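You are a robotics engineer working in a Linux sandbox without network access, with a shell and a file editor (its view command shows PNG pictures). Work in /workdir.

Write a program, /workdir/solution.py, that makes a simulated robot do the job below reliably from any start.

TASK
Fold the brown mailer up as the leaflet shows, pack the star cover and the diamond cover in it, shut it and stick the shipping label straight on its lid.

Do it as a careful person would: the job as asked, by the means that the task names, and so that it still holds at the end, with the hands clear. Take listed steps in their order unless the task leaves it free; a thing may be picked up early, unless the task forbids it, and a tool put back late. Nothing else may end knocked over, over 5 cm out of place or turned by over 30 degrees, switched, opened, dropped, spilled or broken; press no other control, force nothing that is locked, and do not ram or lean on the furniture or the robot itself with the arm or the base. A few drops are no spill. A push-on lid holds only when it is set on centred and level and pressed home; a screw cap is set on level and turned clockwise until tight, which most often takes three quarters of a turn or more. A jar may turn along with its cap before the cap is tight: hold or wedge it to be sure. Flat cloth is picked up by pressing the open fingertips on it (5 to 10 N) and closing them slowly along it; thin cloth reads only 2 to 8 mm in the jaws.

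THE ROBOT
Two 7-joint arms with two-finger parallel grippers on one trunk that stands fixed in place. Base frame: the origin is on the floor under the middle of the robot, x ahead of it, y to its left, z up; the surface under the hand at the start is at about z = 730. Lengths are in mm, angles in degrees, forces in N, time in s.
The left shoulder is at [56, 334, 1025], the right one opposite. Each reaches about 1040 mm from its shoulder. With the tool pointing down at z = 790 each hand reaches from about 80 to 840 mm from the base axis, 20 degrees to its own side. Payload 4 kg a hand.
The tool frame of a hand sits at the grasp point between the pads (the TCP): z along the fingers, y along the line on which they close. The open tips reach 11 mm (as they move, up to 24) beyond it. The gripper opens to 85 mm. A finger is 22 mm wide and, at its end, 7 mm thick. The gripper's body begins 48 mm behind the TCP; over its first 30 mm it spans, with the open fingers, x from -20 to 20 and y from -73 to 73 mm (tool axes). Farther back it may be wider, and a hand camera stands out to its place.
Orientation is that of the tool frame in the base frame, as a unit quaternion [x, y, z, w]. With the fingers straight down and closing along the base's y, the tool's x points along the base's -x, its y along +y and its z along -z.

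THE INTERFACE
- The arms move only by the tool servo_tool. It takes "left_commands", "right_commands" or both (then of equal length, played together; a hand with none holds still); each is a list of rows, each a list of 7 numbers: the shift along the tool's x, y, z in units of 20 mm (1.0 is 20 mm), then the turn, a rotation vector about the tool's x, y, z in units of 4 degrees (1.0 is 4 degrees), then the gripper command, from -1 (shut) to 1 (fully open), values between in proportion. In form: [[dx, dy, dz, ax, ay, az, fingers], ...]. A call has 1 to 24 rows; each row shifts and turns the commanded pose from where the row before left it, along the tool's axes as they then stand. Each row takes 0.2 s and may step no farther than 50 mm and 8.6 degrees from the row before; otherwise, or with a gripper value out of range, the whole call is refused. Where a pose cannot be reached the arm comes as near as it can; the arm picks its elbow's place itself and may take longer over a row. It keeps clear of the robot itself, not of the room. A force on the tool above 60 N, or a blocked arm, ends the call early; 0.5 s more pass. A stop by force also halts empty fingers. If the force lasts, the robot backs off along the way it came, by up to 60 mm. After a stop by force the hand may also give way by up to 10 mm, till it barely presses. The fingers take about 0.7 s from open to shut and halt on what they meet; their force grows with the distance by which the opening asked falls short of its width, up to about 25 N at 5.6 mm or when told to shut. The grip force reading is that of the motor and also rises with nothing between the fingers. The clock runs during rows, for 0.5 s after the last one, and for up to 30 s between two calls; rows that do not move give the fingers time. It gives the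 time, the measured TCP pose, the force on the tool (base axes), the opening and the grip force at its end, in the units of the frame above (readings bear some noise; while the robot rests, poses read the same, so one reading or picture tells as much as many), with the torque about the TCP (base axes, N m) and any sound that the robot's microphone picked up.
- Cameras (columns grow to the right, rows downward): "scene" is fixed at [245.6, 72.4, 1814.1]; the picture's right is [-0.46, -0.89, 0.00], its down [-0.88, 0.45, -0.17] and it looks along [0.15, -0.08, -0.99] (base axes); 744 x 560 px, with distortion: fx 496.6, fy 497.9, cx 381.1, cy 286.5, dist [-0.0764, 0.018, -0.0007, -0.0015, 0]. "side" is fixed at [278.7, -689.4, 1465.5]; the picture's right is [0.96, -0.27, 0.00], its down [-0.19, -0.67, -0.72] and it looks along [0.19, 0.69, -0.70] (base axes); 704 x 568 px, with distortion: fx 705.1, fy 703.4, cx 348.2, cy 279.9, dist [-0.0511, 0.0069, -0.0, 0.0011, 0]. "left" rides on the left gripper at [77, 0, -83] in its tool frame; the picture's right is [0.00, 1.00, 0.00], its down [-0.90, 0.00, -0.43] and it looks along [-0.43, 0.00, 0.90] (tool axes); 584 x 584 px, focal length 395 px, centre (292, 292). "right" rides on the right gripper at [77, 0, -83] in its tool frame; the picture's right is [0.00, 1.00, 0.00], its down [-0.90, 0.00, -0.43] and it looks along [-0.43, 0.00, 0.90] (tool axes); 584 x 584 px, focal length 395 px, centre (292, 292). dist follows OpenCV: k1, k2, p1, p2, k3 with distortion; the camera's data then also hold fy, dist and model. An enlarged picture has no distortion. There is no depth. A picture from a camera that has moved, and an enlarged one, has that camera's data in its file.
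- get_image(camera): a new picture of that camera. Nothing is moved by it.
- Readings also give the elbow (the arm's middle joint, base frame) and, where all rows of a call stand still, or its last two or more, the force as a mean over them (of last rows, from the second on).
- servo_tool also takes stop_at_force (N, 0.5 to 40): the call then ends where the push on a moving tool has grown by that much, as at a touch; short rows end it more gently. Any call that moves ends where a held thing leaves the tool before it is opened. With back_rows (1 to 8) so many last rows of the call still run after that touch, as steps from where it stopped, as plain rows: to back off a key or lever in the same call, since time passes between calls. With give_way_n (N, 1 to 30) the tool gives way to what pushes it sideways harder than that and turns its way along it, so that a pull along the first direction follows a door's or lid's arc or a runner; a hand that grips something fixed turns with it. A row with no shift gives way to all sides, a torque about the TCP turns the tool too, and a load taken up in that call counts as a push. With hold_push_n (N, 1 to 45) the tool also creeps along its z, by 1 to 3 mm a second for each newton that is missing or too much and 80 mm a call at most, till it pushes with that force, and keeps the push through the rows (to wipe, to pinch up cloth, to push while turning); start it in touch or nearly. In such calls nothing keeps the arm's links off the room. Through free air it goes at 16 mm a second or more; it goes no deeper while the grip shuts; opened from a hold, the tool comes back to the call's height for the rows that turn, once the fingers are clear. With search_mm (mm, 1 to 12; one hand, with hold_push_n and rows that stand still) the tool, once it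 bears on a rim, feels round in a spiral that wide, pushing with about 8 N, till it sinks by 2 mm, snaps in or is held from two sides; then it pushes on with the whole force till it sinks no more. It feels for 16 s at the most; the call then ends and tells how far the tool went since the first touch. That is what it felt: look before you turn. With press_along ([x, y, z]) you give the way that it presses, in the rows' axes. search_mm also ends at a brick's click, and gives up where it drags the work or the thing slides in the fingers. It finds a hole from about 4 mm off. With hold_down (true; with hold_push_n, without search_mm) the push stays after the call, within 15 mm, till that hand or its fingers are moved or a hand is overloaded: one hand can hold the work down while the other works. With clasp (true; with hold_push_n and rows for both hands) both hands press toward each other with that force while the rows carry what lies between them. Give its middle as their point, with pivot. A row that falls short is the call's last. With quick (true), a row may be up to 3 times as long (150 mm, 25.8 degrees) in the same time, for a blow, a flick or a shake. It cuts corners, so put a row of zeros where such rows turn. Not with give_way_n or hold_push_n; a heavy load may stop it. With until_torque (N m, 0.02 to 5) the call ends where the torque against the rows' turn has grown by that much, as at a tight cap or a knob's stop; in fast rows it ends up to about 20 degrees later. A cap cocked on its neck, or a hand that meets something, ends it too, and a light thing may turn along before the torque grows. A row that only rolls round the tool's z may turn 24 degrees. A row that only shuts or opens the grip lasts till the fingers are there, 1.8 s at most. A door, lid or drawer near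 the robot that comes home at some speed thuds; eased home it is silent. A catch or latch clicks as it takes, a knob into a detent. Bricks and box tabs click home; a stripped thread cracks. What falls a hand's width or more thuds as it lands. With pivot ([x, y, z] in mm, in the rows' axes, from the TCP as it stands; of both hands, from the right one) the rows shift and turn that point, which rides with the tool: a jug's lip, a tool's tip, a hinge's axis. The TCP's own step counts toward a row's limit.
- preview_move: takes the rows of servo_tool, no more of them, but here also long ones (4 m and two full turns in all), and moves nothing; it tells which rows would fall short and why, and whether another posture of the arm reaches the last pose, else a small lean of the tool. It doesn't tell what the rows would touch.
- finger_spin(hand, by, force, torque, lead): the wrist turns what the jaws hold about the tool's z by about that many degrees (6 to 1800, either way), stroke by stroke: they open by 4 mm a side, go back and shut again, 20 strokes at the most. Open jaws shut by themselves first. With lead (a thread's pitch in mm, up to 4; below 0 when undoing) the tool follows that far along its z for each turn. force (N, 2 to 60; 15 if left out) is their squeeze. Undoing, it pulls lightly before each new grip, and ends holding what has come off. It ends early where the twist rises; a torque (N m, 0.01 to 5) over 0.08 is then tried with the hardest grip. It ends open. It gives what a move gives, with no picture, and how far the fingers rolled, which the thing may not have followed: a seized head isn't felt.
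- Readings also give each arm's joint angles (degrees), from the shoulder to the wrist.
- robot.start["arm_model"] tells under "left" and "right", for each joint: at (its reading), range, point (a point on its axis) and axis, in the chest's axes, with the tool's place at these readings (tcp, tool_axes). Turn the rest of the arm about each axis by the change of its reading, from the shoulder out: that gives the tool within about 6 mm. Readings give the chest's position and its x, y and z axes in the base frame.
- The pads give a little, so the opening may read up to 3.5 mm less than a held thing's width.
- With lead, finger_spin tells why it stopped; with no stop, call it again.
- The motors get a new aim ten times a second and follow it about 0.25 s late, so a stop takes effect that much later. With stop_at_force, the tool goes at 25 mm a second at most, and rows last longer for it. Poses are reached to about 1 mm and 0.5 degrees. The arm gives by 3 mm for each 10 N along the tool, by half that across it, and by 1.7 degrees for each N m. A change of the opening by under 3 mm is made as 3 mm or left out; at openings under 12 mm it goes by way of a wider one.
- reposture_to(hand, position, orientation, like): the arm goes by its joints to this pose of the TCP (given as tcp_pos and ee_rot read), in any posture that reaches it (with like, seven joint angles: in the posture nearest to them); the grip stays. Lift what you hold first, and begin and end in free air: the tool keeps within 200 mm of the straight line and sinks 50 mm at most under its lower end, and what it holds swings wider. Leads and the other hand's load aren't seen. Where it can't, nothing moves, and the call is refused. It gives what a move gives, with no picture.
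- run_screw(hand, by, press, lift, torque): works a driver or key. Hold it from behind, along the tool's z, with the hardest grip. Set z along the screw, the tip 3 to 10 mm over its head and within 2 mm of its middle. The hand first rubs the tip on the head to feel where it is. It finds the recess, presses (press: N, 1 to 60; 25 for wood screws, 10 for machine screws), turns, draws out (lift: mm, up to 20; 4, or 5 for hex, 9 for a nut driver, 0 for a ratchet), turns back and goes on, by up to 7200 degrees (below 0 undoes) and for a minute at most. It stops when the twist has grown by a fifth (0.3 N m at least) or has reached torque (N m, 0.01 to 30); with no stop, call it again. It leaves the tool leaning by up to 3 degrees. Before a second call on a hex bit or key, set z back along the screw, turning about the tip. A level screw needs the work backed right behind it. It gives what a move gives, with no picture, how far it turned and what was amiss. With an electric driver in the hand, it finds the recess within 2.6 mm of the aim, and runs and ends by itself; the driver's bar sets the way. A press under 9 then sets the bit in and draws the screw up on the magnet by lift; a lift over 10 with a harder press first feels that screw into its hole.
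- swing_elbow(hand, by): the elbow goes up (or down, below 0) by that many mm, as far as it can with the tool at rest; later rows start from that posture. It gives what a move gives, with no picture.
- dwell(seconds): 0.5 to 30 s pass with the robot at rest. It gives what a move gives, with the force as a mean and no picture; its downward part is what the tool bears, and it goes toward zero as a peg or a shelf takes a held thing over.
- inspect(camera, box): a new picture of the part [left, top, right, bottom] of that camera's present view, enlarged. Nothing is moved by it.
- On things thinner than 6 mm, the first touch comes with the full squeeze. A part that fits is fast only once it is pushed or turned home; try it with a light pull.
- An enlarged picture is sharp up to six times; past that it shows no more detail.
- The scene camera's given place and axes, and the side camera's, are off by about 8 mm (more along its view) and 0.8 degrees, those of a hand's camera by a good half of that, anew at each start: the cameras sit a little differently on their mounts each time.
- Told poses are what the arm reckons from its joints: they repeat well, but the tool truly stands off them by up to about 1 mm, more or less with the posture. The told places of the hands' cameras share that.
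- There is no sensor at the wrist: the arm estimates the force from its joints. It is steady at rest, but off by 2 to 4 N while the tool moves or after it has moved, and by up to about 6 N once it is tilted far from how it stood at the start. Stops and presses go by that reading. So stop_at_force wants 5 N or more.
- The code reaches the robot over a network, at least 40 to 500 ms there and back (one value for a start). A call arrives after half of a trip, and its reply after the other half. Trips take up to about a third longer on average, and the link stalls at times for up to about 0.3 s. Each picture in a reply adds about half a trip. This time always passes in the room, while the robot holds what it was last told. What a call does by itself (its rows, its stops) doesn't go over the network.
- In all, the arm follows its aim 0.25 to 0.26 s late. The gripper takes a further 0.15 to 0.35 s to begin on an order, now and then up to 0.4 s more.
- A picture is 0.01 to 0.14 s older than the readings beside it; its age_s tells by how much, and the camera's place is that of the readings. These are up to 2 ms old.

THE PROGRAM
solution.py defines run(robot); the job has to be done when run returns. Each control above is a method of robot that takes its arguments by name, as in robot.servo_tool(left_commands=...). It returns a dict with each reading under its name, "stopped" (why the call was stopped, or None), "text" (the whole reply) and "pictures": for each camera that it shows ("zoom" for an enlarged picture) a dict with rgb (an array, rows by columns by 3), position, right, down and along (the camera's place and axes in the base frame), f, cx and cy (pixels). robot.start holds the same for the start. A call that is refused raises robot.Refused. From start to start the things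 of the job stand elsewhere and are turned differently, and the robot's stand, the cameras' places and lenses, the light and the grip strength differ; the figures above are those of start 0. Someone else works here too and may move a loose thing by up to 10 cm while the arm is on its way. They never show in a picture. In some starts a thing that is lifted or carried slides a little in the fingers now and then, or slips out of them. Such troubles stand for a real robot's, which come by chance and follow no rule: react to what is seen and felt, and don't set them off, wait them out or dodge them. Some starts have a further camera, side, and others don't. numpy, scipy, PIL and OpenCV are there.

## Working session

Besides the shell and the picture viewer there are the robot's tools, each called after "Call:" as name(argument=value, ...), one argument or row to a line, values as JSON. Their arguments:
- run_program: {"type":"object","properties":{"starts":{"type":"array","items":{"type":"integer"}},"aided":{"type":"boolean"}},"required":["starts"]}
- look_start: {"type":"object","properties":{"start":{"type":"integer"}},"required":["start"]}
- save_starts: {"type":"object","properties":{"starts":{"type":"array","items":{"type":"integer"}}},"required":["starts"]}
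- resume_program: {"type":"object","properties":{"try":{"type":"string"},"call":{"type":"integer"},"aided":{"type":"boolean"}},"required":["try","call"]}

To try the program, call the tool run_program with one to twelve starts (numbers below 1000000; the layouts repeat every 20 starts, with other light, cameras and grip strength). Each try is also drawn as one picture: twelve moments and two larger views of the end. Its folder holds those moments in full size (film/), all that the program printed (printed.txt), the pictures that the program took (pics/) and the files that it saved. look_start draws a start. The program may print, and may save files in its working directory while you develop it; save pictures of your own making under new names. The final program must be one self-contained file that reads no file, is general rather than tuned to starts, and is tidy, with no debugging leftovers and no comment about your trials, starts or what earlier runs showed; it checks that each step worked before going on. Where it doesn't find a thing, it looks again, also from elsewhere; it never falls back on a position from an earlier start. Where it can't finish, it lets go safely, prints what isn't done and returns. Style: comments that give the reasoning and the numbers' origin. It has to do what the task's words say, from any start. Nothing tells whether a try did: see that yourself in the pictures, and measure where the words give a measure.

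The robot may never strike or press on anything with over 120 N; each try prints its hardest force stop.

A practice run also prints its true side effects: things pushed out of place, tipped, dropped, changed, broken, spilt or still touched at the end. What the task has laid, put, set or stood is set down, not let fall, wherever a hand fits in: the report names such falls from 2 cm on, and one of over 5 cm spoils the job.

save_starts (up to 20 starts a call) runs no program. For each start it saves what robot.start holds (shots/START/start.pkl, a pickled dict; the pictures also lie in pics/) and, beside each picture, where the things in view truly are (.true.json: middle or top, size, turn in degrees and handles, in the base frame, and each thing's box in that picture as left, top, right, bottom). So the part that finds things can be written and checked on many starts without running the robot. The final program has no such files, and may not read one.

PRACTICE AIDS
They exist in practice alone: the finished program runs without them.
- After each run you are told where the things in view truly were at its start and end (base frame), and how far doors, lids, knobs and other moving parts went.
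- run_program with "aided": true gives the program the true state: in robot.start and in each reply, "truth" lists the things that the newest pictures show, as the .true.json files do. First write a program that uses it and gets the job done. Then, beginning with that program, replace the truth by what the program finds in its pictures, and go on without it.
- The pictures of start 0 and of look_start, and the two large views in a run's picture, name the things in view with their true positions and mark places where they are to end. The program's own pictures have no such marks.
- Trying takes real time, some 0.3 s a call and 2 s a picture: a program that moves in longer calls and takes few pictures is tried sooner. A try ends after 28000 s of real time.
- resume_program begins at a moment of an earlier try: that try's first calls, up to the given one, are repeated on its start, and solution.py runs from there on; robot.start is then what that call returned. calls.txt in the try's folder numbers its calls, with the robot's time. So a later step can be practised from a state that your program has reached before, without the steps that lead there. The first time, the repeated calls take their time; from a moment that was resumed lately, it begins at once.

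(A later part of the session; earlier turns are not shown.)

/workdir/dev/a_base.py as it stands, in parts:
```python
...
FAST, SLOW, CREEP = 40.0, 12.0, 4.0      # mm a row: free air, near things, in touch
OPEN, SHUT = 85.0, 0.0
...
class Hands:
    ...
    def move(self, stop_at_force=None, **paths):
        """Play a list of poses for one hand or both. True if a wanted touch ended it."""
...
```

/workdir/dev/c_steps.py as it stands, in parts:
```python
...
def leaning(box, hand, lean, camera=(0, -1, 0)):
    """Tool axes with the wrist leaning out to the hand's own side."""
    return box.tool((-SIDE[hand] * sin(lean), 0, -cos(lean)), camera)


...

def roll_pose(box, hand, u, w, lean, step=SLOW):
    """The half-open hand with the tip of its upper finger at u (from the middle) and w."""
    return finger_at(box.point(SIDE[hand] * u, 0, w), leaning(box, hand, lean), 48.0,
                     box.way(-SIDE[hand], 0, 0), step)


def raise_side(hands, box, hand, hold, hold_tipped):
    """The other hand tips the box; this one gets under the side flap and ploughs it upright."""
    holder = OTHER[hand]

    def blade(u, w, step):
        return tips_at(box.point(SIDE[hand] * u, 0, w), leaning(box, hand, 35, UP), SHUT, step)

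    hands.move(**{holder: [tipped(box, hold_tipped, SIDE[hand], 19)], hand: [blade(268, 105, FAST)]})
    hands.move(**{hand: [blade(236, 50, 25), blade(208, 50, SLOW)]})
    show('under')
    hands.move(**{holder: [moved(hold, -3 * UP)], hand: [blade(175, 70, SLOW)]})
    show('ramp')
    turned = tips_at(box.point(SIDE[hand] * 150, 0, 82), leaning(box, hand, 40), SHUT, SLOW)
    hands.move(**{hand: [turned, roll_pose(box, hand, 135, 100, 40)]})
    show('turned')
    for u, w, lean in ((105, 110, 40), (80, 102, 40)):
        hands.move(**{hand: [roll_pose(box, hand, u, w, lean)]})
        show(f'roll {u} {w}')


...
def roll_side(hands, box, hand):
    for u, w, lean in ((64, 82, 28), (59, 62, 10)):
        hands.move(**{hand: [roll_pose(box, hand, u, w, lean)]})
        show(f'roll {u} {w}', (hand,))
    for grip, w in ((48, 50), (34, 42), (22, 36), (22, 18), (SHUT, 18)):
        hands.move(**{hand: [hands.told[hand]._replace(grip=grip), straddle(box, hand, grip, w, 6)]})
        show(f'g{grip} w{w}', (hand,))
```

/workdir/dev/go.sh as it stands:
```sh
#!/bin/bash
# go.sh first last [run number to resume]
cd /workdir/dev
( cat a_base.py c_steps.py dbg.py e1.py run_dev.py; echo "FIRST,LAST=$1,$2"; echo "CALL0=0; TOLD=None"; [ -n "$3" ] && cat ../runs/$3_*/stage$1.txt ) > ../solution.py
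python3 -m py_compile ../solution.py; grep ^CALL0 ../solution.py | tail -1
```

```bash
cd /workdir/dev; cat mock.py; cat t.py
```

```text
"""Rough local stand-in for the robot and mailer (own model, for path checks only)."""
import numpy as np, mujoco, pickle, json, glob, cv2
from scipy.spatial.transform import Rotation as Rot
from scipy.spatial import ConvexHull
T=1.45
def mir(p): return [(-u,v) for u,v in p]
def flp(p): return [(u,-v) for u,v in p]
def sym(p): return p+mir(p)[::-1]
EAR=[(100,60.4),(148,60.4),(152.3,64.8),(152.3,102.2),(128,116.1),(100,117.9)]
WING=[(92,122.4),(101,123.6),(109,127.3),(119.5,134.8),(132.3,149.1),(145.8,169.6),(145.8,205.4),(92,225.3)]
def band(u0,u1,h0,h1): return [(u0,-h0),(u1,-h1),(u1,h1),(u0,h0)]
PAN={'floor':(None,None,None,band(-103.3,103.3,57.4,57.4)),
 'front wall':('floor',(0,-57.4),(-1,0),sym([(100,-57.4),(100,-120.4)])),
 'back wall':('floor',(0,57.4),(1,0),sym([(100,57.4),(100,120.4)])),
 'lid':('back wall',(0,120.4),(1,0),sym([(92,120.4),(92,231.9)])),
 'tuck flap':('lid',(0,231.9),(1,0),sym([(87.5,231.9),(87.5,267.6),(86,274.5),(81.6,281.2),(73.4,286.4),(66.5,287.8)]))}
for n,s in(('right',1),('left',-1)):
    f=(lambda p:p) if s>0 else mir
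    PAN[n+' front ear']=('front wall',(s*100,-90),(0,-s),f(flp(EAR)))
    PAN[n+' back ear']=('back wall',(s*100,90),(0,-s),f(EAR))
    PAN[n+' lid wing']=('lid',(s*92,175),(0,-s),f(WING))
    PAN[n+' outer wall']=('floor',(s*103.3,0),(0,-s),f(band(103.3,166.3,58.4,58.6)))
    PAN[n+' wall top']=(n+' outer wall',(s*166.3,0),(0,-s),f(band(166.3,173.1,54.6,54.3)))
    PAN[n+' inner wall']=(n+' wall top',(s*173.1,0),(0,-s),f(band(173.1,233.3,54.3,51.5)))
LEN={'front wall':200,'back wall':200,'lid':184,'tuck flap':175,'ear':58,'wing':103,'outer wall':115,'top':109,'inner wall':109}
def S(a): return ' '.join(f'{x/1000:.6f}' for x in np.ravel(a))
def ext(p,x0,x1=None): return [(s*(x0 if x1 is None else x1[i]),y,z) for i,(y,z) in enumerate(p) for s in(1,-1)]
def cyl(r,z0,z1,n=12): return [(r*np.cos(a),r*np.sin(a),z) for a in np.arange(n)*2*np.pi/n for z in(z0,z1)]
def box(x0,x1,y0,y1,z0,z1): return [(x,y,z) for x in(x0,x1) for y in(y0,y1) for z in(z0,z1)]
class Arm:
    def __init__(s,m,chest):
        s.at=np.radians(m['at']); s.lo,s.hi=np.radians(m['range']).T; s.pt=np.array(m['point'])+chest; s.ax=np.array(m['axis']); s.ax/=np.linalg.norm(s.ax,axis=1)[:,None]
        s.tcp=np.array(m['tcp'])+chest; s.R0=Rot.from_matrix(np.array(m['tool_axes']).T).as_matrix(); s.q=s.at.copy()
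        s.K=[np.array([[0,-a[2],a[1]],[a[2],0,-a[0]],[-a[1],a[0],0]]) for a in s.ax]
    def fk(s,q):
        R=np.eye(3); t=np.zeros(3); P=[]; A=[]
        for i in range(7):
            P.append(R@s.pt[i]+t); A.append(R@s.ax[i]); d=q[i]-s.at[i]
            Q=np.eye(3)+np.sin(d)*s.K[i]+(1-np.cos(d))*s.K[i]@s.K[i]; t=t+R@(s.pt[i]-Q@s.pt[i]); R=R@Q
        return R@s.tcp+t,R@s.R0,np.array(P),np.array(A)
    def ik(s,p,R,q=None,it=25):
        q=(s.q if q is None else q).copy()
        for k in range(it):
            p0,R0,P,A=s.fk(q); e=np.r_[(p-p0)/300,Rot.from_matrix(R@R0.T).as_rotvec()]
            if np.abs(e).max()<3e-4: break
            J=np.vstack([np.cross(A,p0-P).T/300,A.T]); free=np.ones(7)
            for _ in range(3):
                Jf=J*free; dq=Jf.T@np.linalg.solve(Jf@Jf.T+2e-3*np.eye(6),e)
                bad=((q<=s.lo+1e-6)&(dq<0))|((q>=s.hi-1e-6)&(dq>0))
                if not bad.any(): break
                free[bad]=0
            q=np.clip(q+dq*min(1,.2/np.abs(dq).max()),s.lo,s.hi)
        return q,np.linalg.norm(e[:3])*300,np.degrees(np.linalg.norm(e[3:]))
def segdist(a,b,c,d):
    t=np.linspace(0,1,15)[:,None]; A=a+(b-a)*t; B=c+(d-c)*t
    return np.sqrt(((A[:,None]-B[None])**2).sum(2).min())
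def layout(start):
    th={}
    for f in glob.glob(f'/workdir/shots/{start%20}/pics/*.true.json'):
        for t in json.load(open(f))['things']: th[t['name']]=t
    c=th['star cover']; A=Rot.from_euler('z',c['yaw'],degrees=True).as_matrix()
    return th,np.array([*c['centre'][:2],738.7])+A@[290,-30,0],c['yaw']
class Mock:
    class Refused(Exception): pass
    def __init__(s,start=3,mu_card=.5,mu_side=.4,mu_pad=1.0,mu_board=.35,k=1.,keep=.6,seed=0,err=0.,verbose=True):
        s.verbose=verbose; s.rng=np.random.default_rng(seed); s.keep=keep
        st=pickle.load(open(f'/workdir/shots/{start%20}/start.pkl','rb')); th,O,yaw=layout(start); s.O=O; s.yaw=yaw
        s.arm={h:Arm(st['arm_model'][h],np.array(st['chest position'])) for h in('left','right')}
        meshes=[]; s.verts={}
        def G(name,v,rgb,mu,pri,ct,ca,mass=None,extra=''):
            meshes.append(f'<mesh name="{name}" vertex="{S(v)}"/>')
            return f'<geom name="{name}" type="mesh" mesh="{name}" rgba="{rgb} 1" friction="{mu} 0.004 0.0001" priority="{pri}" contype="{ct}" conaffinity="{ca}" '+(f'mass="{mass}"' if mass else 'density="170"')+f' {extra}/>'
        def panel(n):
            par,pv,ax,poly=PAN[n]; x=''
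            if par:
                L=[v for kk,v in LEN.items() if n.endswith(kk)][0]; kk=.42*L/200*k
                x+=f'<joint name="{n}" pos="{S([*pv,0])}" axis="{ax[0]} {ax[1]} 0" range="-60 115" stiffness="{kk}" damping="{kk*.02}" armature="3e-5" solreflimit=".004 1" solimplimit=".95 .99 .001"/>'
            polys=[poly]
            if n=='floor':
                polys=[band(-94.4,94.4,57.4,57.4)]
                for sg in(1,-1):
                    polys+=[band(sg*98.9,sg*103.3,57.4,57.4)]+[[(sg*94.4,a),(sg*98.9,a),(sg*98.9,b),(sg*94.4,b)] for a,b in((-57.4,-42),(-18,18),(42,57.4))]
            for i,p in enumerate(polys): x+=G(n+('' if i==0 else f'#{i}'),[(u,v,w) for u,v in p for w in(-T,T)],'.72 .53 .3',mu_card,0,1,15)
            if n.endswith('inner wall'):
                sg=np.sign(pv[0])
                for v in(-30,30): x+=f'<body pos="{S([sg*235.2,v,0])}"><joint type="slide" axis="{sg} 0 0" range="-.003 0" stiffness="500" damping="3" armature=".01"/><geom name="{n} tab#{v}" type="capsule" fromto="0 -.008 0 0 .008 0" size=".0008" mass=".0002" friction=".2" priority="1" contype="1" conaffinity="1"/></body>'
            for c in PAN:
                if PAN[c][0]==n: x+=f'<body name="{c}">{panel(c)}</body>'
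            return x
        def hand(h,ct,ca):
            c=h[0].upper()+'.'; g=lambda n,v,rgb='.25 .25 .25',mu=mu_side,mass=.01,extra='':G(c+n,v,rgb,mu,2,ct,ca,mass,extra)
            x='<freejoint/><inertial pos="0 0 0" mass="2" diaginertia=".02 .02 .02"/>'
            x+=g('palm',ext([(22,-49),(43,-85),(37,-108),(-37,-108),(-43,-85),(-22,-49)],13))+g('base',cyl(38,-165,-104))+g('wrist',cyl(42,-340,-165),'.9 .9 .9')
            x+=g('block',box(-56,-32,-16,16,-125,-86))+g('cam',np.array(box(-14,14,-14,14,-28,0))@Rot.from_euler('y',-25.5,degrees=True).as_matrix().T+[77,0,-85])+g('vision',box(36,72,-46,46,-172,-148),'.9 .9 .9')
            for sg in(1,-1):
                t='+' if sg>0 else '-'; M=lambda v:np.array(v)*[1,sg,1]
                x+=f'<body name="{c}link{t}" pos="{S([0,sg*13.2,-77.5])}" gravcomp="1"><joint name="{c}a{t}" axis="{-sg} 0 0" armature=".004" damping=".5" range="-5.5 40.3" solreflimit=".004 1" solimplimit=".99 .999 .001"/>'+g('link'+t,ext([(-6,-5),(6,-5),(6,62),(-6,62)],0,[19.5,19.5,14,14]))
                x+=f'<body pos="0 0 .0575" gravcomp="1"><joint name="{c}b{t}" axis="{-sg} 0 0" armature=".002"/>'
                x+=g('pad'+t,M(box(-10,10,-7.7,-6,7,42.5)+box(-9,9,-7,-6,44,44.5)),'.1 .1 .1',mu_pad,extra='condim="4"')+g('finger'+t,M(box(-11,11,-6.2,-.7,7,44.5)),'.55 .55 .55')
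                x+=g('follower'+t,M(ext([(-6,0),(-1,38),(4.5,38),(5.5,33),(24,-5),(18,-12.5),(-4,-5)],0,[13,7,7,7,13,13,13])))+'</body></body>'
                x+=f'<body name="{c}coupler{t}" pos="0 {sg*.06} -.08" euler="1 0 0" gravcomp="1">'+g('coupler'+t,box(-16,16,-6,6,-5,54))+'</body>'
            return f'<body name="{h}" gravcomp="1" pos="{S(st[h+"_tcp_pos"])}" quat="{" ".join(map(str,np.roll(st[h+"_ee_rot"],1)))}">{x}</body>'
        W=lambda n,v,rgb:G(n,v,rgb,mu_board,1,8,7)
        m=th['brown mailer']
        world=f'<body pos="{S(O)}" euler="0 0 {yaw}">'+W('board',box(-450,450,-140,310,-8.7,0),'.93 .93 .9')+W('table',box(-800,800,-150,620,-40,-8.7),'.9 .85 .6')+W('feeder',box(275,395,2,120,0,74),'.2 .22 .25')+W('label',box(285,385,-22,70,74.5,75),'1 1 1')+W('leaflet',[(u,v,w) for u in(-225,225) for v,w in((350,-9),(490,262),(560,-9))],'.8 .85 .9')+'</body>'
        world+=W('plate',box(-150,160,-465,465,720,740),'.2 .2 .2')+W('mast',np.array(cyl(25,740,1700))+[-10,0,0],'.2 .2 .2')
        world+=f'<body name="floor" pos="{S([*m["centre"][:2],738.7+T])}" euler="0 0 {m["yaw"]}"><freejoint/>{panel("floor")}</body>'
        for n in('star cover','diamond cover'):
            world+=f'<body name="{n}" pos="{S([*th[n]["centre"][:2],748.3])}" euler="0 0 {th[n]["yaw"]}"><freejoint/>'+G(n,box(-27,27,-80,80,-9.5,9.5),'.3 .4 .7',.6,0,1,15,.06)+'</body>'
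        world+=hand('left',2,13)+hand('right',4,11)
        eq=''.join(f'<joint joint1="{c}.b{t}" joint2="{c}.a{t}" polycoef="0 -1 0 0 0" solref=".004 1" solimp=".99 .999 .001"/>' for c in'LR' for t in'+-')+''.join(f'<joint joint1="{c}.a+" joint2="{c}.a-" solref=".004 1" solimp=".99 .999 .001"/>' for c in'LR')
        s.m=mujoco.MjModel.from_xml_string(f'<mujoco><option timestep=".002" integrator="implicitfast" cone="elliptic" impratio="10"/><default><geom solref=".004 1" solimp=".95 .99 .001"/></default><asset>{"".join(meshes)}</asset><worldbody>{world}</worldbody><equality>{eq}</equality><actuator><position joint="L.a+" kp="60" forcerange="-2.9 2.9"/><position joint="R.a+" kp="60" forcerange="-2.9 2.9"/></actuator></mujoco>')
        s.d=mujoco.MjData(s.m); s.names=[n for n in PAN if n!='floor']; s.qa=np.array([s.m.joint(n).qposadr[0] for n in s.names])
        s.cmd={h:(np.array(st[h+'_tcp_pos']),Rot.from_quat(st[h+'_ee_rot']).as_matrix()) for h in s.arm}; s.aim={h:[s.cmd[h][0].copy(),np.roll(st[h+'_ee_rot'],1)] for h in s.arm}
        s.bias={h:s.rng.normal(0,err,3) for h in s.arm}
        s.g={h:85. for h in s.arm}; s.ga=dict(s.g); s.bid={h:s.m.body(h).id for h in s.arm}
        for c in'LR':
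            for t in'+-': s.d.joint(f'{c}.a{t}').qpos=np.arcsin(37/57.5); s.d.joint(f'{c}.b{t}').qpos=-np.arcsin(37/57.5)
        s.gn=[s.m.geom(i).name.split('#')[0] for i in range(s.m.ngeom)]
        s.touch={}; s.warn={}; s.frames=[]; s.hull={}; s.qlog=[]; s.film=None
        mujoco.mj_forward(s.m,s.d); s.run(.2); s.start=dict(st); s.start.update(s.reply())
    def pose(s,h): b=s.bid[h]; return s.d.xpos[b]*1000-s.bias[h],s.d.xmat[b].reshape(3,3).copy()
    def width(s,h): return 2*(5.5+57.5*np.sin(s.d.joint(h[0].upper()+'.a+').qpos[0]))
    def force(s,h):
        p,R=s.pose(h); return -R@(np.array([5.5,5.5,2.8])*(R.T@(s.aim[h][0]-p)))
    def run(s,t,goal=None):
        n=int(round(t/.01)); c0=dict(s.cmd); d=s.d; m=s.m; e=np.zeros(3); Q={}
        for h in s.arm:
            q0=np.roll(Rot.from_matrix(c0[h][1]).as_quat(),1); q1=np.roll(Rot.from_matrix((goal or c0).get(h,c0[h])[1]).as_quat(),1)
            q0*=np.sign(q0@s.aim[h][1]); q1*=np.sign(q1@q0); Q[h]=(q0,q1,(goal or c0).get(h,c0[h])[0])
            c=h[0].upper(); a=d.joint(c+'.a+').qpos[0]; F=np.array([13.2+57.5*np.sin(a)+18,-77.5+57.5*np.cos(a)-6.5]); dr=(np.arcsin(37/57.5)-a)
            Dp=np.array([30.6+31.5*np.cos(dr)+3.76*np.sin(dr),-83.5+31.5*np.sin(dr)-3.76*np.cos(dr)])+[1.5,-2]; an=np.arctan2(*(F-Dp))
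            for sg,tt in((1,'+'),(-1,'-')):
                b=m.body(f'{c}.coupler{tt}'); b.pos[:]=[0,sg*Dp[0]/1000,Dp[1]/1000]; b.quat[:]=[np.cos(an/2),-sg*np.sin(an/2),0,0]; b.sameframe[:]=0
        for i in range(n):
            f=(i+1)/n
            for h in s.arm:
                q0,q1,p1=Q[h]; A=s.aim[h]; A[0]+=(c0[h][0]+(p1-c0[h][0])*f-A[0])*.1; A[1]=A[1]+(q0+(q1-q0)*f-A[1])*.1; A[1]/=np.sqrt(A[1]@A[1])
                b=s.bid[h]; v=m.body_dofadr[b]; mujoco.mju_subQuat(e,A[1],d.xquat[b])
                d.qfrc_applied[v:v+3]=-s.force(h); d.qfrc_applied[v+3:v+6]=34*e; m.dof_damping[v:v+3]=200; m.dof_damping[v+3:v+6]=1.6
                s.ga[h]+=np.clip(s.g[h]-s.ga[h],-1.2,1.2); j=d.joint(h[0].upper()+'.a+'); w=2*(5.5+57.5*np.sin(j.qpos[0]))
                d.ctrl[int(h=='right')]=np.arcsin((s.ga[h]/2-5.5)/57.5)
            mujoco.mj_step(m,d,5)
            q=d.qpos[s.qa]; r=m.qpos_spring[s.qa]; Y=np.radians(15)
            r=np.clip(r,s.keep*(q-Y),np.maximum(q+Y,0)); r+=np.where(q-r>Y,np.maximum(s.keep*q-r,0)*.01/6,0); m.qpos_spring[s.qa]=r
            if i%5==4:
                ff=np.zeros(6); acc={}
                for kk,(g1,g2) in enumerate(d.contact.geom):
                    a,b=s.gn[g1],s.gn[g2]
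                    if a[1]=='.' or b[1]=='.':
                        mujoco.mj_contactForce(m,d,kk,ff); key=(a,b) if a[1]=='.' else (b,a); key=(key[0][:5].replace('.','')+key[0][-1]*(key[0][-1] in '+-'),key[1]); acc[key]=acc.get(key,0)+ff[0]
                for key,v in acc.items(): s.touch[key]=max(s.touch.get(key,0),v)
        if goal: s.cmd.update(goal)
        if s.film is not None: s.film.append((s.d.geom_xpos.copy(),s.d.geom_xmat.copy(),f'{s.d.time:.1f}'))
    def kin(s,goal):
        for h,(p,R) in goal.items():
            a=s.arm[h]; a.q,ep,er=a.ik(p,R)
            if ep>2 or er>1: s.warn[h+' SHORT']=f'{ep:.0f}mm {er:.0f}deg q={np.degrees(a.q).round()}'
        P={h:s.arm[h].fk(s.arm[h].q)[2] for h in s.arm}; L,R=P['left'],P['right']
        s.qlog.append((s.d.time,np.degrees(s.arm['left'].q),np.degrees(s.arm['right'].q)))
        dd=min(segdist(L[i],L[j],R[k],R[l]) for i,j in((3,5),(5,6)) for k,l in((3,5),(5,6)))
        if dd<115: s.warn['ARMS CLOSE']=min(round(dd),s.warn.get('ARMS CLOSE',999))
        for h in P:
            z=min(P[h][3][2],P[h][5][2])
            if z<800: s.warn[h+' LOW']=round(z)
        if np.linalg.norm(s.cmd['left'][0]-s.cmd['right'][0])<300:
            ids=[[i for i,n in enumerate(s.gn) if n[:2]==c and n[2:6] in('base','bloc','cam','visi','coup','foll','wris')] for c in('L.','R.')]
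            dd,i,j=min((mujoco.mj_geomDistance(s.m,s.d,i,j,.03,None),i,j) for i in ids[0] for j in ids[1])
            if dd<.02 and dd*1000<s.warn.get('HANDS CLOSE',(99,))[0]: s.warn['HANDS CLOSE']=(round(dd*1000),s.gn[i],s.gn[j])
    def truth(s):
        out=[]
        for n,b in(('brown mailer','floor'),('star cover',)*2,('diamond cover',)*2):
            B=s.d.body(b); R=B.xmat.reshape(3,3)
            out.append(dict(name=n,centre=(B.xpos*1000).round(1).tolist(),yaw=round(float(np.degrees(np.arctan2(R[1,0],R[0,0]))),1),tilt=round(float(np.degrees(np.arccos(min(1,R[2,2])))))))
        out+=[dict(name='brown mailer '+n,now=round(float(np.degrees(q)),1)) for n,q in zip(s.names,s.d.qpos[s.qa])]
        A=Rot.from_euler('z',s.yaw,degrees=True).as_matrix()
        return out+[dict(name='white work board',centre=(s.O+A@[0,85,-4.5]).tolist(),yaw=s.yaw),dict(name='shipping label',centre=(s.O+A@[335,24,75]).tolist(),yaw=s.yaw)]
    def reply(s,stopped=None):
        r=dict(stopped=stopped,text='',time_s=s.d.time,truth=s.truth())
        for h in s.arm:
            p,R=s.pose(h); r.update({h+'_tcp_pos':p.round(1).tolist(),h+'_ee_rot':Rot.from_matrix(R).as_quat().tolist(),h+'_contact_force':s.force(h).round(1).tolist(),h+'_gripper_width':round(max(0,s.width(h)),1),h+'_joint angles':np.degrees(s.arm[h].q).round(1).tolist()})
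        return r
    def servo_tool(s,left_commands=None,right_commands=None,stop_at_force=None):
        rows={h:r for h,r in(('left',left_commands),('right',right_commands)) if r}; n=len(next(iter(rows.values()))); assert n<=24; F0={h:s.force(h) for h in rows}
        for i in range(n):
            goal={}
            for h in rows:
                r=np.array(rows[h][i],float); assert np.linalg.norm(r[:3])<=2.5 and (np.linalg.norm(r[3:6])<=2.15 or (abs(r[5])<=6 and not r[:5].any())) and abs(r[6])<=1,r
                p,R=s.cmd[h]; goal[h]=(p+R@r[:3]*20,R@Rot.from_rotvec(np.radians(r[3:6]*4)).as_matrix()); s.g[h]=(r[6]+1)*42.5-(3 if r[6]==-1 else 0)
            s.kin(goal); s.run(.2,goal)
            for h in rows:
                F=s.force(h)
                if np.linalg.norm(F)>110 or (stop_at_force and np.linalg.norm(F-F0[h])>stop_at_force+3):
                    s.cmd[h]=s.pose(h); s.run(.5); return s.reply(f'stopped in row {i+1} ({h} hand): the force on the tool '+('changed by as much as was asked' if stop_at_force else 'passed its limit'))
        s.run(.5); return s.reply()
    def reposture_to(s,hand,position,orientation,like=None):
        a=s.arm[hand]; R=Rot.from_quat(orientation).as_matrix(); a.q,_,_=a.ik(np.array(position),R,np.radians(like) if like is not None else None,200); g={hand:(np.array(position,float),R)}
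        s.kin(g); s.run(3,g); s.run(.5); return s.reply()
    def dwell(s,seconds): s.run(seconds); return s.reply()
    def get_image(s,camera): return dict(text='',truth=s.truth(),pictures={})
    def inspect(s,camera,box): return dict(text='',truth=s.truth(),pictures={})
    def report(s):
        t=' '.join(f'{a}/{"".join(w[0] for w in b.split()) if b in PAN and " " in b else b}:{v:.0f}' for (a,b),v in sorted(s.touch.items()) if v>.3 and not (a[1:4]=='pad' and v>20) and not (b=='floor' and a[1:4]=='fin')); w=s.warn; s.touch={}; s.warn={}
        return (f'\n      touch {t}' if t and s.verbose else '')+(f'\n      WARN {w}' if w else '')
    def snap(s,tag=''): s.frames.append((s.d.geom_xpos.copy(),s.d.geom_xmat.copy(),tag))
    def draw(s,fr,az=30,el=30,half=200,at=(0,20,70),size=440):
        X,Rm,tag=fr; A=Rot.from_euler('z',s.yaw+az,degrees=True).as_matrix(); c=s.O+Rot.from_euler('z',s.yaw,degrees=True).apply(at); e=np.radians(el)
        V=np.array([A[:,0],-(A[:,1]*np.sin(e)+A[:,2]*np.cos(e)),A[:,1]*np.cos(e)-A[:,2]*np.sin(e)]); k=size/2/half
        im=np.full((size,size,3),235,np.uint8); Z=np.full((size,size),1e9); ID=np.zeros((size,size),int); yy,xx=np.mgrid[:size,:size]
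        for g in range(s.m.ngeom):
            if s.m.geom_type[g]!=7 or s.gn[g]=='mast': continue
            if g not in s.hull:
                i=s.m.geom_dataid[g]; v=s.m.mesh_vert[s.m.mesh_vertadr[i]:][:s.m.mesh_vertnum[i]].astype(float); H=ConvexHull(v); s.hull[g]=(v,H.simplices,H.equations[:,:3])
            v,F,N=s.hull[g]; R=Rm[g].reshape(3,3); P=((v@R.T+X[g])*1000-c)@V.T*k+[size/2,size/2,0]; N=N@R.T@V.T
            for f,n in zip(F,N):
                if n[2]>-1e-3: continue
                t=P[f]; x0,y0=np.clip(np.floor(t[:,:2].min(0)),0,size).astype(int); x1,y1=np.clip(np.ceil(t[:,:2].max(0))+1,0,size).astype(int)
                if x1<=x0 or y1<=y0: continue
                mk=np.zeros((y1-y0,x1-x0),np.uint8); cv2.fillConvexPoly(mk,((t[:,:2]-[x0,y0])*16).round().astype(np.int32),1,8,4); sl=np.s_[y0:y1,x0:x1]
                z=np.clip(t[0,2]-(n[0]*(xx[sl]-t[0,0])+n[1]*(yy[sl]-t[0,1]))/n[2],t[:,2].min(),t[:,2].max()); ok=(mk>0)&(z<Z[sl])
                Z[sl][ok]=z[ok]; ID[sl][ok]=g+1; im[sl][ok]=np.clip(s.m.geom_rgba[g,2::-1]*255*(.7+.35*(n@[-.4,-.65,-.65])),0,255)
        ed=(ID!=np.roll(ID,1,0))|(ID!=np.roll(ID,1,1)); im[ed]=im[ed]//2
        cv2.putText(im,tag,(3,14),0,.5,(0,0,255),1); return im
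    def sheet(s,frames=None,cols=4,path='/tmp/a.png',**k):
        ims=[s.draw(f,**k) for f in (frames or s.frames)]; ims+=[ims[0]*0]*(-len(ims)%cols if len(ims)>cols else 0)
        cv2.imwrite(path,np.vstack([np.hstack(ims[i:i+cols]) for i in range(0,len(ims),cols)]))
    def save(s): return dict(q=s.d.qpos.copy(),r=s.m.qpos_spring.copy(),t=s.d.time,cmd=s.cmd,aim=s.aim,g=s.g,ga=s.ga,aq={h:a.q for h,a in s.arm.items()})
    def load(s,z):
        s.d.qpos[:]=z['q']; s.d.qvel[:]=0; s.m.qpos_spring[:]=z['r']; s.d.time=z['t']; s.cmd,s.aim,s.g,s.ga=z['cmd'],z['aim'],z['g'],z['ga']
        for h in s.arm: s.arm[h].q=z['aq'][h]
        mujoco.mj_forward(s.m,s.d); s.run(.1); s.start.update(s.reply())
if __name__=='__main__':
    import time; r=Mock(3); t=time.time(); r.servo_tool(right_commands=[[0,0,1,0,0,0,-1]]*8); print(time.time()-t,r.d.time,r.reply()['right_tcp_pos'],r.width('right'),r.report()); r.snap('a'); r.sheet(half=450,size=700)
import sys,pickle,os
sys.path.insert(0,'/workdir/dev'); from mock import *
# usage: t.py start first last [sheet kwargs] [mock kwargs]
st,a,b=map(int,sys.argv[1:4]); kw=eval(f'dict({sys.argv[4]})') if len(sys.argv)>4 else {}; mk=eval(f'dict({sys.argv[5]})') if len(sys.argv)>5 else {}
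G={'MOCK':True}; exec(compile(''.join(open('/workdir/dev/'+f).read() for f in('a_base.py','c_steps.py','dbg.py','e1.py')),'all','exec'),G)
r=Mock(st,**mk); told=None
if a>0: z,told=pickle.load(open(f'/tmp/m{st}_{a}.pkl','rb')); r.load(z)
H=G['Hands'](r)
if told: H.told={h:G['Pose'](*t) for h,t in told.items()}
try:
    for i in range(a,b):
        G['STAGES'][i](H); pickle.dump((r.save(),{h:tuple(t) for h,t in H.told.items()}),open(f'/tmp/m{st}_{i+1}.pkl','wb'))
except G['Trouble'] as e: print('TROUBLE',e); G['show']('trouble')
if kw:
    sel=kw.pop('sel',None); r.sheet([r.frames[i] for i in sel] if sel else None,**kw)
```

```bash
cd /workdir/dev; sed -i 's/range="-60 115"/range="-60 175"/' mock.py; time python3 t.py 3 0 3 2>&1 | grep -v touch | cut -c1-220
```

```text
[1 4s] slid M[414, -30, 740] -90.0 t0  
  goal [412.  -30.  738.7] -90.0
[2 8s] ready l:d[0.  1.1 9.6] F[ 0 -7 34] w50.4 r:d[ 0.  0. -0.] F[0 0 0] w64.0 M[414, -30, 740] -90.0 t0  
[3 12s] pushed l:d[0.2 2.2 9.6] F[ 1 -2 33] w50.9 r:d[-1.2  0.   1. ] F[-5  0  2] w64.6 M[414, -30, 740] -89.8 t0 fw=73 
[5 16s] pinched l:d[ 0.  -0.1 -0.1] F[0 0 0] w50.0 r:d[-0.1  0.   1. ] F[0 0 3] w2.4 M[414, -30, 740] -90.0 t0 fw=74 
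      WARN {'HANDS CLOSE': (18, 'L.cam', 'R.coupler+')}
[6 19s] 137 l:d[0. 0. 0.] F[0 0 0] w50.0 r:d[ 0.3 -0.   2.6] F[-2  0 10] w2.5 M[481, -16, 740] -90.1 t0 fw=137 lfe=-5 rfe=-4 
[9 31s] lifted l:d[ 0. -0.  0.] F[0 0 0] w0.0 r:d[ 0.   0.1 -0.3] F[ 0  0 -1] w1.0 M[477, -10, 827] -90.3 t10 bw=-4 fw=70 low=-1 l=-2 row=-1 
[10 32s] under l:d[-0.   0.1  0. ] F[0 0 0] w0.0 r:d[ 0.   0.1 -0.2] F[ 0  0 -1] w0.6 M[474, -11, 834] -90.4 t10 bw=-4 fw=70 low=-1 l=-2 row=-1 
[11 35s] first push l:d[ 2.3  1.  -0.3] F[10  2 -3] w0.0 r:d[-2.4 -0.3 -0.2] F[-10  -2   2] w2.2 M[491, -17, 751] -90.2 t2 bw=88 fw=127 lbe=7 low=-1 l=-30 tf=-4 
[12 37s] prop l:d[-0.  0.  0.] F[0 0 0] w0.0 r:d[ 0.  -0.  -0.1] F[0 0 0] w2.5 M[477, -17, 753] -90.0 t8 bw=44 fw=75 lbe=7 llw=1 low=-1 l=-1 
[14 43s] pinned l:d[-0.  0.  0.] F[0 0 0] w0.0 r:d[-2.6 -0.  11.6] F[ 0  0 36] w85.4 M[478, -16, 740] -91.4 t0 bw=43 fw=80 lbe=7 l=-2 
[15 46s] second push l:d[4.1 2.2 3.7] F[16  3 11] w0.0 r:d[-3.9 -0.  11.6] F[-6  0 35] w85.4 M[476, -15, 740] -90.4 t0 bw=133 fw=80 l=-28 rbe=-3 
[17 58s] back up l:d[-0.1 -0.1  0. ] F[0 0 0] w0.0 r:d[-2.9 -0.  11.6] F[-2  0 36] w85.4 M[475, -15, 740] -90.0 t0 bw=78 fw=80 lbe=7 
[20 67s] ear l:d[ 0.  -0.1 -0.1] F[0 0 0] w0.0 M[475, -15, 740] -90.1 t0 bw=78 fw=80 lbe=62 
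[22 74s] ear l:d[ 0.  -0.1 -0.1] F[0 0 0] w0.0 M[475, -16, 740] -90.1 t0 bw=78 fw=80 lbe=62 lfe=62 
[24 81s] swapped l:d[-2.2  0.   9.6] F[ 0  0 30] w85.4 r:d[-0.  0. -0.] F[0 0 0] w0.0 M[475, -15, 740] -90.0 t0 bw=78 fw=80 lbe=62 lfe=62 
[26 88s] ear r:d[-0.   0.1 -0.1] F[0 0 0] w0.0 M[475, -15, 740] -90.0 t0 bw=78 fw=80 lbe=62 lfe=62 rbe=62 
[28 95s] ear r:d[-0.   0.1 -0.1] F[0 0 0] w0.0 M[475, -15, 740] -90.0 t0 bw=78 fw=80 lbe=62 lfe=62 rbe=62 rfe=62 
real	0m23.087s
user	0m22.901s
sys	0m0.136s
```

```bash
cd /workdir; ls runs; tail -22 runs/015*/log.txt | cut -c1-260; tail -22 runs/016*/log.txt | cut -c1-260
```

```text
002_start3
003_start3
004_start3
005_start3
006_start3
007_start7
008_start7
009_start7
010_start7
011_start7
012_start7
013_start10
014_start7
015_start3
016_start3
017_start3
[1 4s] slid M[420, -30, 740] -90.0 t0  
  goal [412.  -30.  738.7] -90.0
[2 7s] slid M[415, -30, 740] -90.0 t0  
  goal [412.  -30.  738.7] -90.0
[3 10s] ready l:d[-0.2 -0.3  9. ] F[-5  2 20] w51.7 r:d[-0.4 -0.4 -0.1] F[0 2 2] w64.3 M[415, -30, 740] -90.0 t0  
[4 14s] pushed l:d[ 0.  -0.6  9. ] F[-5  2 20] w51.7 r:d[-2.  -0.4  0.3] F[-3  0  1] w65.3 M[416, -30, 740] -90.0 t0 fw=72 
  stopped: stopped in row 4 (left hand): the held thing left the tool; the commanded pose is now the measured one
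[7 20s] pinched l:d[0.  0.7 0. ] F[-3 -2  0] w50.0 r:d[-0.4 -0.4  0.7] F[1 0 1] w2.7 M[416, -31, 741] -90.0 t0 fw=74 
[8 23s] 114 l:d[-0.2  0.1 -0.4] F[-4 -1  0] w50.0 r:d[0.2 0.5 1.4] F[ 0 -1  2] w2.7 M[471, -20, 741] -90.0 t0 fw=113 
[10 29s] lifted l:d[-0.1 -0.4  0.4] F[-4 -2  0] w0.0 r:d[-0.9 -0.2  0.6] F[2 1 0] w2.7 M[470, -13, 810] -90.0 t14 fw=48 
[11 30s] under l:d[-0.3  0.4  0. ] F[-3  1 -2] w0.0 r:d[ 0.4 -3.5 -0.4] F[2 0 0] w3.1 M[468, -29, 811] -95.0 t13 fw=48 lbe=2 llw=2 
[12 33s] first push l:d[4.9 3.3 0.3] F[ 3  5 -1] w0.0 r:d[-3.5 -0.7  4.8] F[-8 -5  8] w4.1 M[460, -24, 767] -93.0 t27 bw=5 fw=139 lbe=24 lfe=-4 llw=-27 l=-4 rfe=-4 
[13 35s] prop l:d[-1.5 -0.5 -0.9] F[-6  0 -2] w0.0 r:d[ 1.5 -1.6  1.1] F[ 4 -2  4] w4.4 M[470, -29, 754] -95.0 t14 bw=2 fw=83 lbe=19 lfe=-2 llw=-15 rfe=-2 
[15 42s] pinned l:d[-0.9 -0.1 -2.9] F[ -3   2 -10] w0.0 r:d[-1.3 -1.6 12.8] F[-7 -2 35] w86.0 M[473, -33, 747] -95.0 t6 bw=21 fw=71 lbe=22 lfe=-1 llw=-10 low=2 rfe=-1 row=2 
[16 45s] second push l:d[8.6 1.  6.5] F[9 0 0] w0.0 r:d[-1.1  1.4 12. ] F[-6 -1 27] w86.4 M[472, -32, 744] -95.0 t2 bw=118 fw=71 lbe=17 lfe=-1 llw=-10 low=-7 lwt=6 rfe=-1 row=2 
[18 57s] back up l:d[ 0.3 -1.5  0. ] F[-3 -1 -1] w0.0 r:d[-1.  -0.4  8.7] F[-4 -1 23] w86.7 M[472, -32, 740] -94.0 t0 bw=66 fw=71 lbe=9 lfe=-1 llw=-10 lwt=1 rfe=-1 
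[21 67s] ear l:d[-0.4 -0.3  0.7] F[-3 -1 -1] w0.0 M[472, -32, 740] -94.0 t0 bw=66 fw=71 lbe=63 lfe=-1 llw=-10 lwt=1 rbe=-1 rfe=-1 
[23 74s] ear l:d[ 0.3 -0.7  0.5] F[-4  0 -2] w0.0 M[472, -32, 740] -94.0 t0 bw=66 fw=72 lbe=63 lfe=63 llw=-10 lwt=1 rbe=-1 rfe=-1 
  stopped: stopped in row 4 (right hand): the held thing left the tool; the commanded pose is now the measured one
[26 82s] swapped l:d[-1.5 -1.2  9.2] F[-10   2  19] w85.7 r:d[-0.2 -0.3  0.9] F[-2  3  1] w0.0 M[472, -32, 740] -94.0 t0 bw=66 fw=72 lbe=63 lfe=63 llw=-10 lwt=1 rbe=-1 rfe=-1 riw=1 rwt=1 
[28 90s] ear r:d[ 0.   1.1 -0.4] F[-2  2  0] w0.0 M[472, -32, 740] -94.0 t0 bw=66 fw=72 lbe=63 lfe=63 llw=-10 lwt=1 rbe=61 rfe=-1 riw=1 rwt=1 
[30 98s] ear r:d[-0.2  1.1 -0.8] F[-1  2  0] w0.0 M[472, -32, 740] -94.0 t0 bw=66 fw=72 lbe=63 lfe=63 llw=-10 lwt=1 rbe=61 rfe=62 riw=1 rwt=1 
[33 106s] taken l:d[ 1.9 -0.2  2.5] F[-3  1  3] w2.7 r:d[0.8 0.1 0.4] F[-1  3  1] w0.0 M[467, -32, 740] -94.0 t0 bw=64 fw=76 lbe=63 lfe=63 lwt=1 rbe=61 rfe=62 riw=1 rwt=1 
[34 108s] shifted l:d[1.3 0.6 0.9] F[-3 -3 -1] w2.7 r:d[0.8 0.1 0.4] F[-1  3  1] w0.0 M[501, -16, 741] -90.0 t0 bw=60 fw=76 lbe=63 lfe=63 lwt=1 rbe=61 rfe=62 riw=1 rwt=1 
[36 112s] under l:d[1.6 0.4 1.4] F[-4 -1  3] w2.7 r:d[-0.4 -1.   0.4] F[-2  1  0] w0.0 M[502, -10, 773] -90.0 t19 bw=60 fw=80 lbe=63 lfe=63 low=19 lwt=1 rbe=61 rfe=62 riw=1 rwt=1 
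[37 113s] ramp l:d[2.  1.2 4.3] F[-3  2  9] w2.7 r:d[ 0.2 -0.7  1.4] F[-2  0  0] w0.0 M[503, -14, 740] -90.0 t0 bw=60 fw=67 lbe=63 lfe=63 low=6 lwt=1 rbe=61 rfe=66 riw=6 row=45 rwt=8 
[38 117s] turned l:d[2.  0.8 4.2] F[-3  2  9] w2.7 r:d[-0.3 -1.4  0.8] F[0 1 1] w37.7 M[503, -15, 740] -90.0 t0 bw=60 fw=67 lbe=63 lfe=63 low=6 lwt=1 rbe=78 rfe=80 riw=5 row=70 rwt=6 
[39 118s] roll 105 95 l:d[2.  0.8 4.2] F[-3  1  8] w2.7 r:d[-0.5 -1.   0.5] F[-2  0  1] w38.1 M[503, -15, 741] -90.0 t0 bw=60 fw=67 lbe=63 lfe=63 low=6 lwt=1 rbe=88 rfe=88 riw=5 row=87 rwt=6 
[40 119s] roll 82 88 l:d[2.  0.8 4.2] F[-3  2  7] w2.7 r:d[ 0.2 -1.1  1.9] F[-2  0  2] w38.1 M[503, -15, 740] -90.0 t0 bw=60 fw=67 lbe=63 lfe=63 low=6 lwt=1 rbe=103 rfe=108 riw=11 row=97 rwt=14 
[41 121s] front up l:d[1.7 0.8 4.7] F[-3  1  9] w2.7 r:d[-0.2 -1.6  1.2] F[-2 -1  1] w38.1 M[502, -15, 741] -90.0 t0 bw=60 fw=88 lbe=63 lfe=63 low=6 lwt=1 rbe=93 rfe=90 riw=12 row=90 rwt=28 
--- stage 4 ends at call 43
[44 122s] roll 72 75 l:d[1.8 0.8 4.7] F[-3  2  7] w2.7 r:d[-0.6 -1.7  2.2] F[-2 -3  4] w38.8 M[502, -15, 740] -90.0 t0 bw=60 fw=88 lbe=63 lfe=63 low=6 lwt=1 rbe=97 rfe=90 riw=17 row=90 rwt=53 
[45 124s] roll 69 58 l:d[1.8 0.8 4.6] F[-3  2  8] w2.7 r:d[-0.6  1.   5.8] F[-2 -2 10] w39.4 M[502, -15, 740] -90.0 t0 bw=60 fw=88 lbe=63 lfe=63 low=6 lwt=1 rbe=94 rfe=90 riw=74 row=90 rwt=30 
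[46 126s] roll 68 36 l:d[1.8 0.8 4.6] F[-3  1  7] w2.7 r:d[-0.5  0.5 12.7] F[-4 -2 24] w44.9 M[502, -15, 740] -90.0 t0 bw=59 fw=88 lbe=63 lfe=63 low=6 lwt=1 rbe=89 rfe=89 riw=105 row=89 rwt=16 
[47 128s] g20 l:d[ 2.2 -1.   4.7] F[-4 -2  7] w2.7 r:d[0.3 1.9 6.4] F[-1  3 10] w47.3 M[502, -17, 740] -90.0 t0 bw=60 fw=88 lbe=63 lfe=63 low=6 lwt=1 rbe=88 rfe=89 riw=102 row=88 rwt=21 
[49 130s] squeezed l:d[ 2.2 -1.1  4.7] F[-4 -2  7] w2.7 r:d[0.2 6.5 6.5] F[ 1 10 10] w46.9 M[502, -17, 740] -90.0 t0 bw=60 fw=88 lbe=63 lfe=63 low=6 lwt=1 rbe=88 rfe=89 riw=101 row=88 rwt=22 
--- stage 5 ends at call 51
```

```bash
cd /workdir/dev; python3 - <<'E'
s=open('c_steps.py').read()
s=s.replace('''def roll_pose(box, hand, u, w, lean, step=SLOW):''','''def roll_pose(box, hand, u, w, lean, step=SLOW, grip=38.0):''').replace('''leaning(box, hand, lean), 48.0,''','''leaning(box, hand, lean), grip,''')
s=s.replace('roll_pose(box, hand, 135, 100, 40)','roll_pose(box, hand, 135, 92, 40)').replace('((105, 110, 40), (80, 102, 40))','((105, 95, 40), (84, 90, 40))')
s=s.replace('''    for u, w, lean in ((64, 82, 28), (59, 62, 10)):
        hands.move(**{hand: [roll_pose(box, hand, u, w, lean)]})''','''    for u, w, lean in ((70, 76, 30), (64, 60, 12)):
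        hands.move(**{hand: [roll_pose(box, hand, u, w, lean, SLOW, 42)]})''').replace('((48, 50), (34, 42), (22, 36), (22, 18), (SHUT, 18))','((42, 50), (32, 44), (22, 38), (22, 18), (SHUT, 18))')
open('c_steps.py','w').write(s)
E
python3 t.py 3 3 5 "az=0,el=8,half=110,at=(95,0,70),size=300,sel=range(4,16)" 2>&1 | cut -c1-220; ./go.sh 0 5
```

```text
[1 97s] free M[475, -15, 740] -90.0 t0 bw=78 fw=80 lbe=62 lfe=62 rbe=62 rfe=62 
[3 102s] taken l:d[ 0.1 -0.   0. ] F[0 0 0] w2.5 r:d[-0.  0.  0.] F[0 0 0] w0.0 M[475, -15, 740] -90.0 t0 bw=78 fw=78 lbe=62 lfe=62 rbe=62 rfe=62 
[5 105s] under l:d[ 0. -0.  0.] F[0 0 0] w2.0 r:d[-0.  0.  0.] F[0 0 0] w0.0 M[475, -6, 771] -89.5 t15 bw=78 fw=83 lbe=62 lfe=62 liw=1 low=12 lwt=2 rbe=62 rfe=62 row=-1 
[6 106s] ramp l:d[-0.1  0.4  0.5] F[0 2 2] w2.4 r:d[-0.  -0.4  0. ] F[ 0 -2  0] w0.0 M[474, -13, 741] -89.3 t1 bw=73 fw=74 lbe=62 lfe=62 rbe=68 rfe=69 riw=12 row=41 rwt=15 
      touch Rfin+/riw:1 Rfin-/riw:2 Rfol+/riw:1 Rfol-/riw:1 Rlin-/riw:1
[7 109s] turned l:d[-0.   0.3 -0.1] F[0 2 0] w2.5 r:d[-0.  -0.5  0.2] F[ 0 -2  0] w37.9 M[474, -15, 742] -90.0 t1 bw=72 fw=74 lbe=62 lfe=62 rbe=78 rfe=79 riw=14 row=61 rwt=23 
      touch Rfin+/riw:2 Rfin-/riw:1 Rfol+/riw:0
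[8 110s] roll 105 95 l:d[-0.   0.4 -0.2] F[ 0  2 -1] w2.5 r:d[ 0.  -0.6  0.4] F[ 0 -2  1] w37.9 M[474, -14, 741] -89.9 t1 bw=72 fw=74 lbe=62 lfe=62 rbe=83 rfe=84 riw=20 row=74 rwt=29 
      touch Rfin+/riw:2
[9 111s] roll 84 90 l:d[-0.   0.4 -0.4] F[ 0  2 -1] w2.5 r:d[ 0.  -1.5  2.3] F[ 0 -4  7] w38.2 M[474, -14, 741] -89.8 t0 bw=74 fw=74 lbe=62 lfe=62 rbe=85 rfe=85 riw=26 row=77 rwt=39 
      touch Rfin+/riw:2 Rpad+/riw:3 Rpad-/rwt:7
[10 112s] front up l:d[-0.3  0.6 -0.1] F[-1  3 -1] w2.5 r:d[ 0.1 -1.2  1.9] F[ 1 -3  6] w38.3 M[474, -13, 741] -90.0 t0 bw=74 fw=88 lbe=62 lfe=62 rbe=85 rfe=88 riw=27 row=78 rwt=38 
      touch Rfin+/riw:1 Rpad+/riw:2 Rpad-/rwt:6
[11 113s] roll 70 76 r:d[ 0.1 -1.   2.1] F[ 0 -3  6] w42.5 M[475, -14, 741] -90.0 t0 bw=74 fw=88 lbe=62 lfe=62 rbe=88 rfe=89 riw=37 row=87 rwt=44 
      touch Rfin+/riw:0 Rpad+/riw:3 Rpad-/rwt:14
[12 114s] roll 64 60 r:d[ 0.1 -0.9  1.8] F[ 0 -4  5] w42.3 M[475, -13, 741] -89.9 t0 bw=75 fw=88 lbe=62 lfe=62 rbe=89 rfe=89 riw=48 row=88 rwt=56 
      touch Rpad+/riw:3 Rpad-/row:3
[13 116s] g42 w50 r:d[ 0.  -0.6  1.9] F[ 0 -3  6] w42.4 M[475, -13, 741] -89.9 t0 bw=76 fw=88 lbe=62 lfe=62 rbe=90 rfe=89 riw=56 row=88 rwt=61 
      touch Rpad+/riw:3 Rpad-/row:3
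[14 117s] g32 w44 r:d[ 0.  -0.5  2.9] F[ 0 -3  8] w32.6 M[475, -12, 741] -89.8 t0 bw=77 fw=88 lbe=62 lfe=62 rbe=89 rfe=89 riw=66 row=88 rwt=67 
      touch Rpad+/riw:4 Rpad-/row:12
[15 118s] g22 w38 r:d[ 0.  -0.1  3.6] F[ 0 -1 10] w22.8 M[475, -12, 741] -89.8 t0 bw=78 fw=88 lbe=62 lfe=62 rbe=89 rfe=89 riw=82 row=88 rwt=71 
      touch Rpad+/riw:7 Rpad-/row:17
[16 119s] g22 w18 r:d[ 0.  -0.1  2.6] F[0 0 7] w22.7 M[475, -13, 740] -89.9 t0 bw=79 fw=88 lbe=62 lfe=62 rbe=89 rfe=89 riw=88 row=88 rwt=76 
      touch Rpad+/riw:6 Rpad-/row:10
[17 120s] g0.0 w18 r:d[0.  0.  1.7] F[0 0 4] w8.6 M[475, -13, 740] -89.9 t0 bw=80 fw=88 lbe=62 lfe=62 rbe=89 rfe=89 riw=105 row=89 rwt=76 
[18 121s] squeezed l:d[ 0.  -0.  -0.3] F[ 0  0 -1] w2.5 r:d[ 0.  -0.1  1.3] F[0 0 4] w8.7 M[475, -13, 740] -90.0 t0 bw=81 fw=88 lbe=62 lfe=62 rbe=89 rfe=89 riw=104 row=89 rwt=77 
CALL0=0; TOLD=None
```

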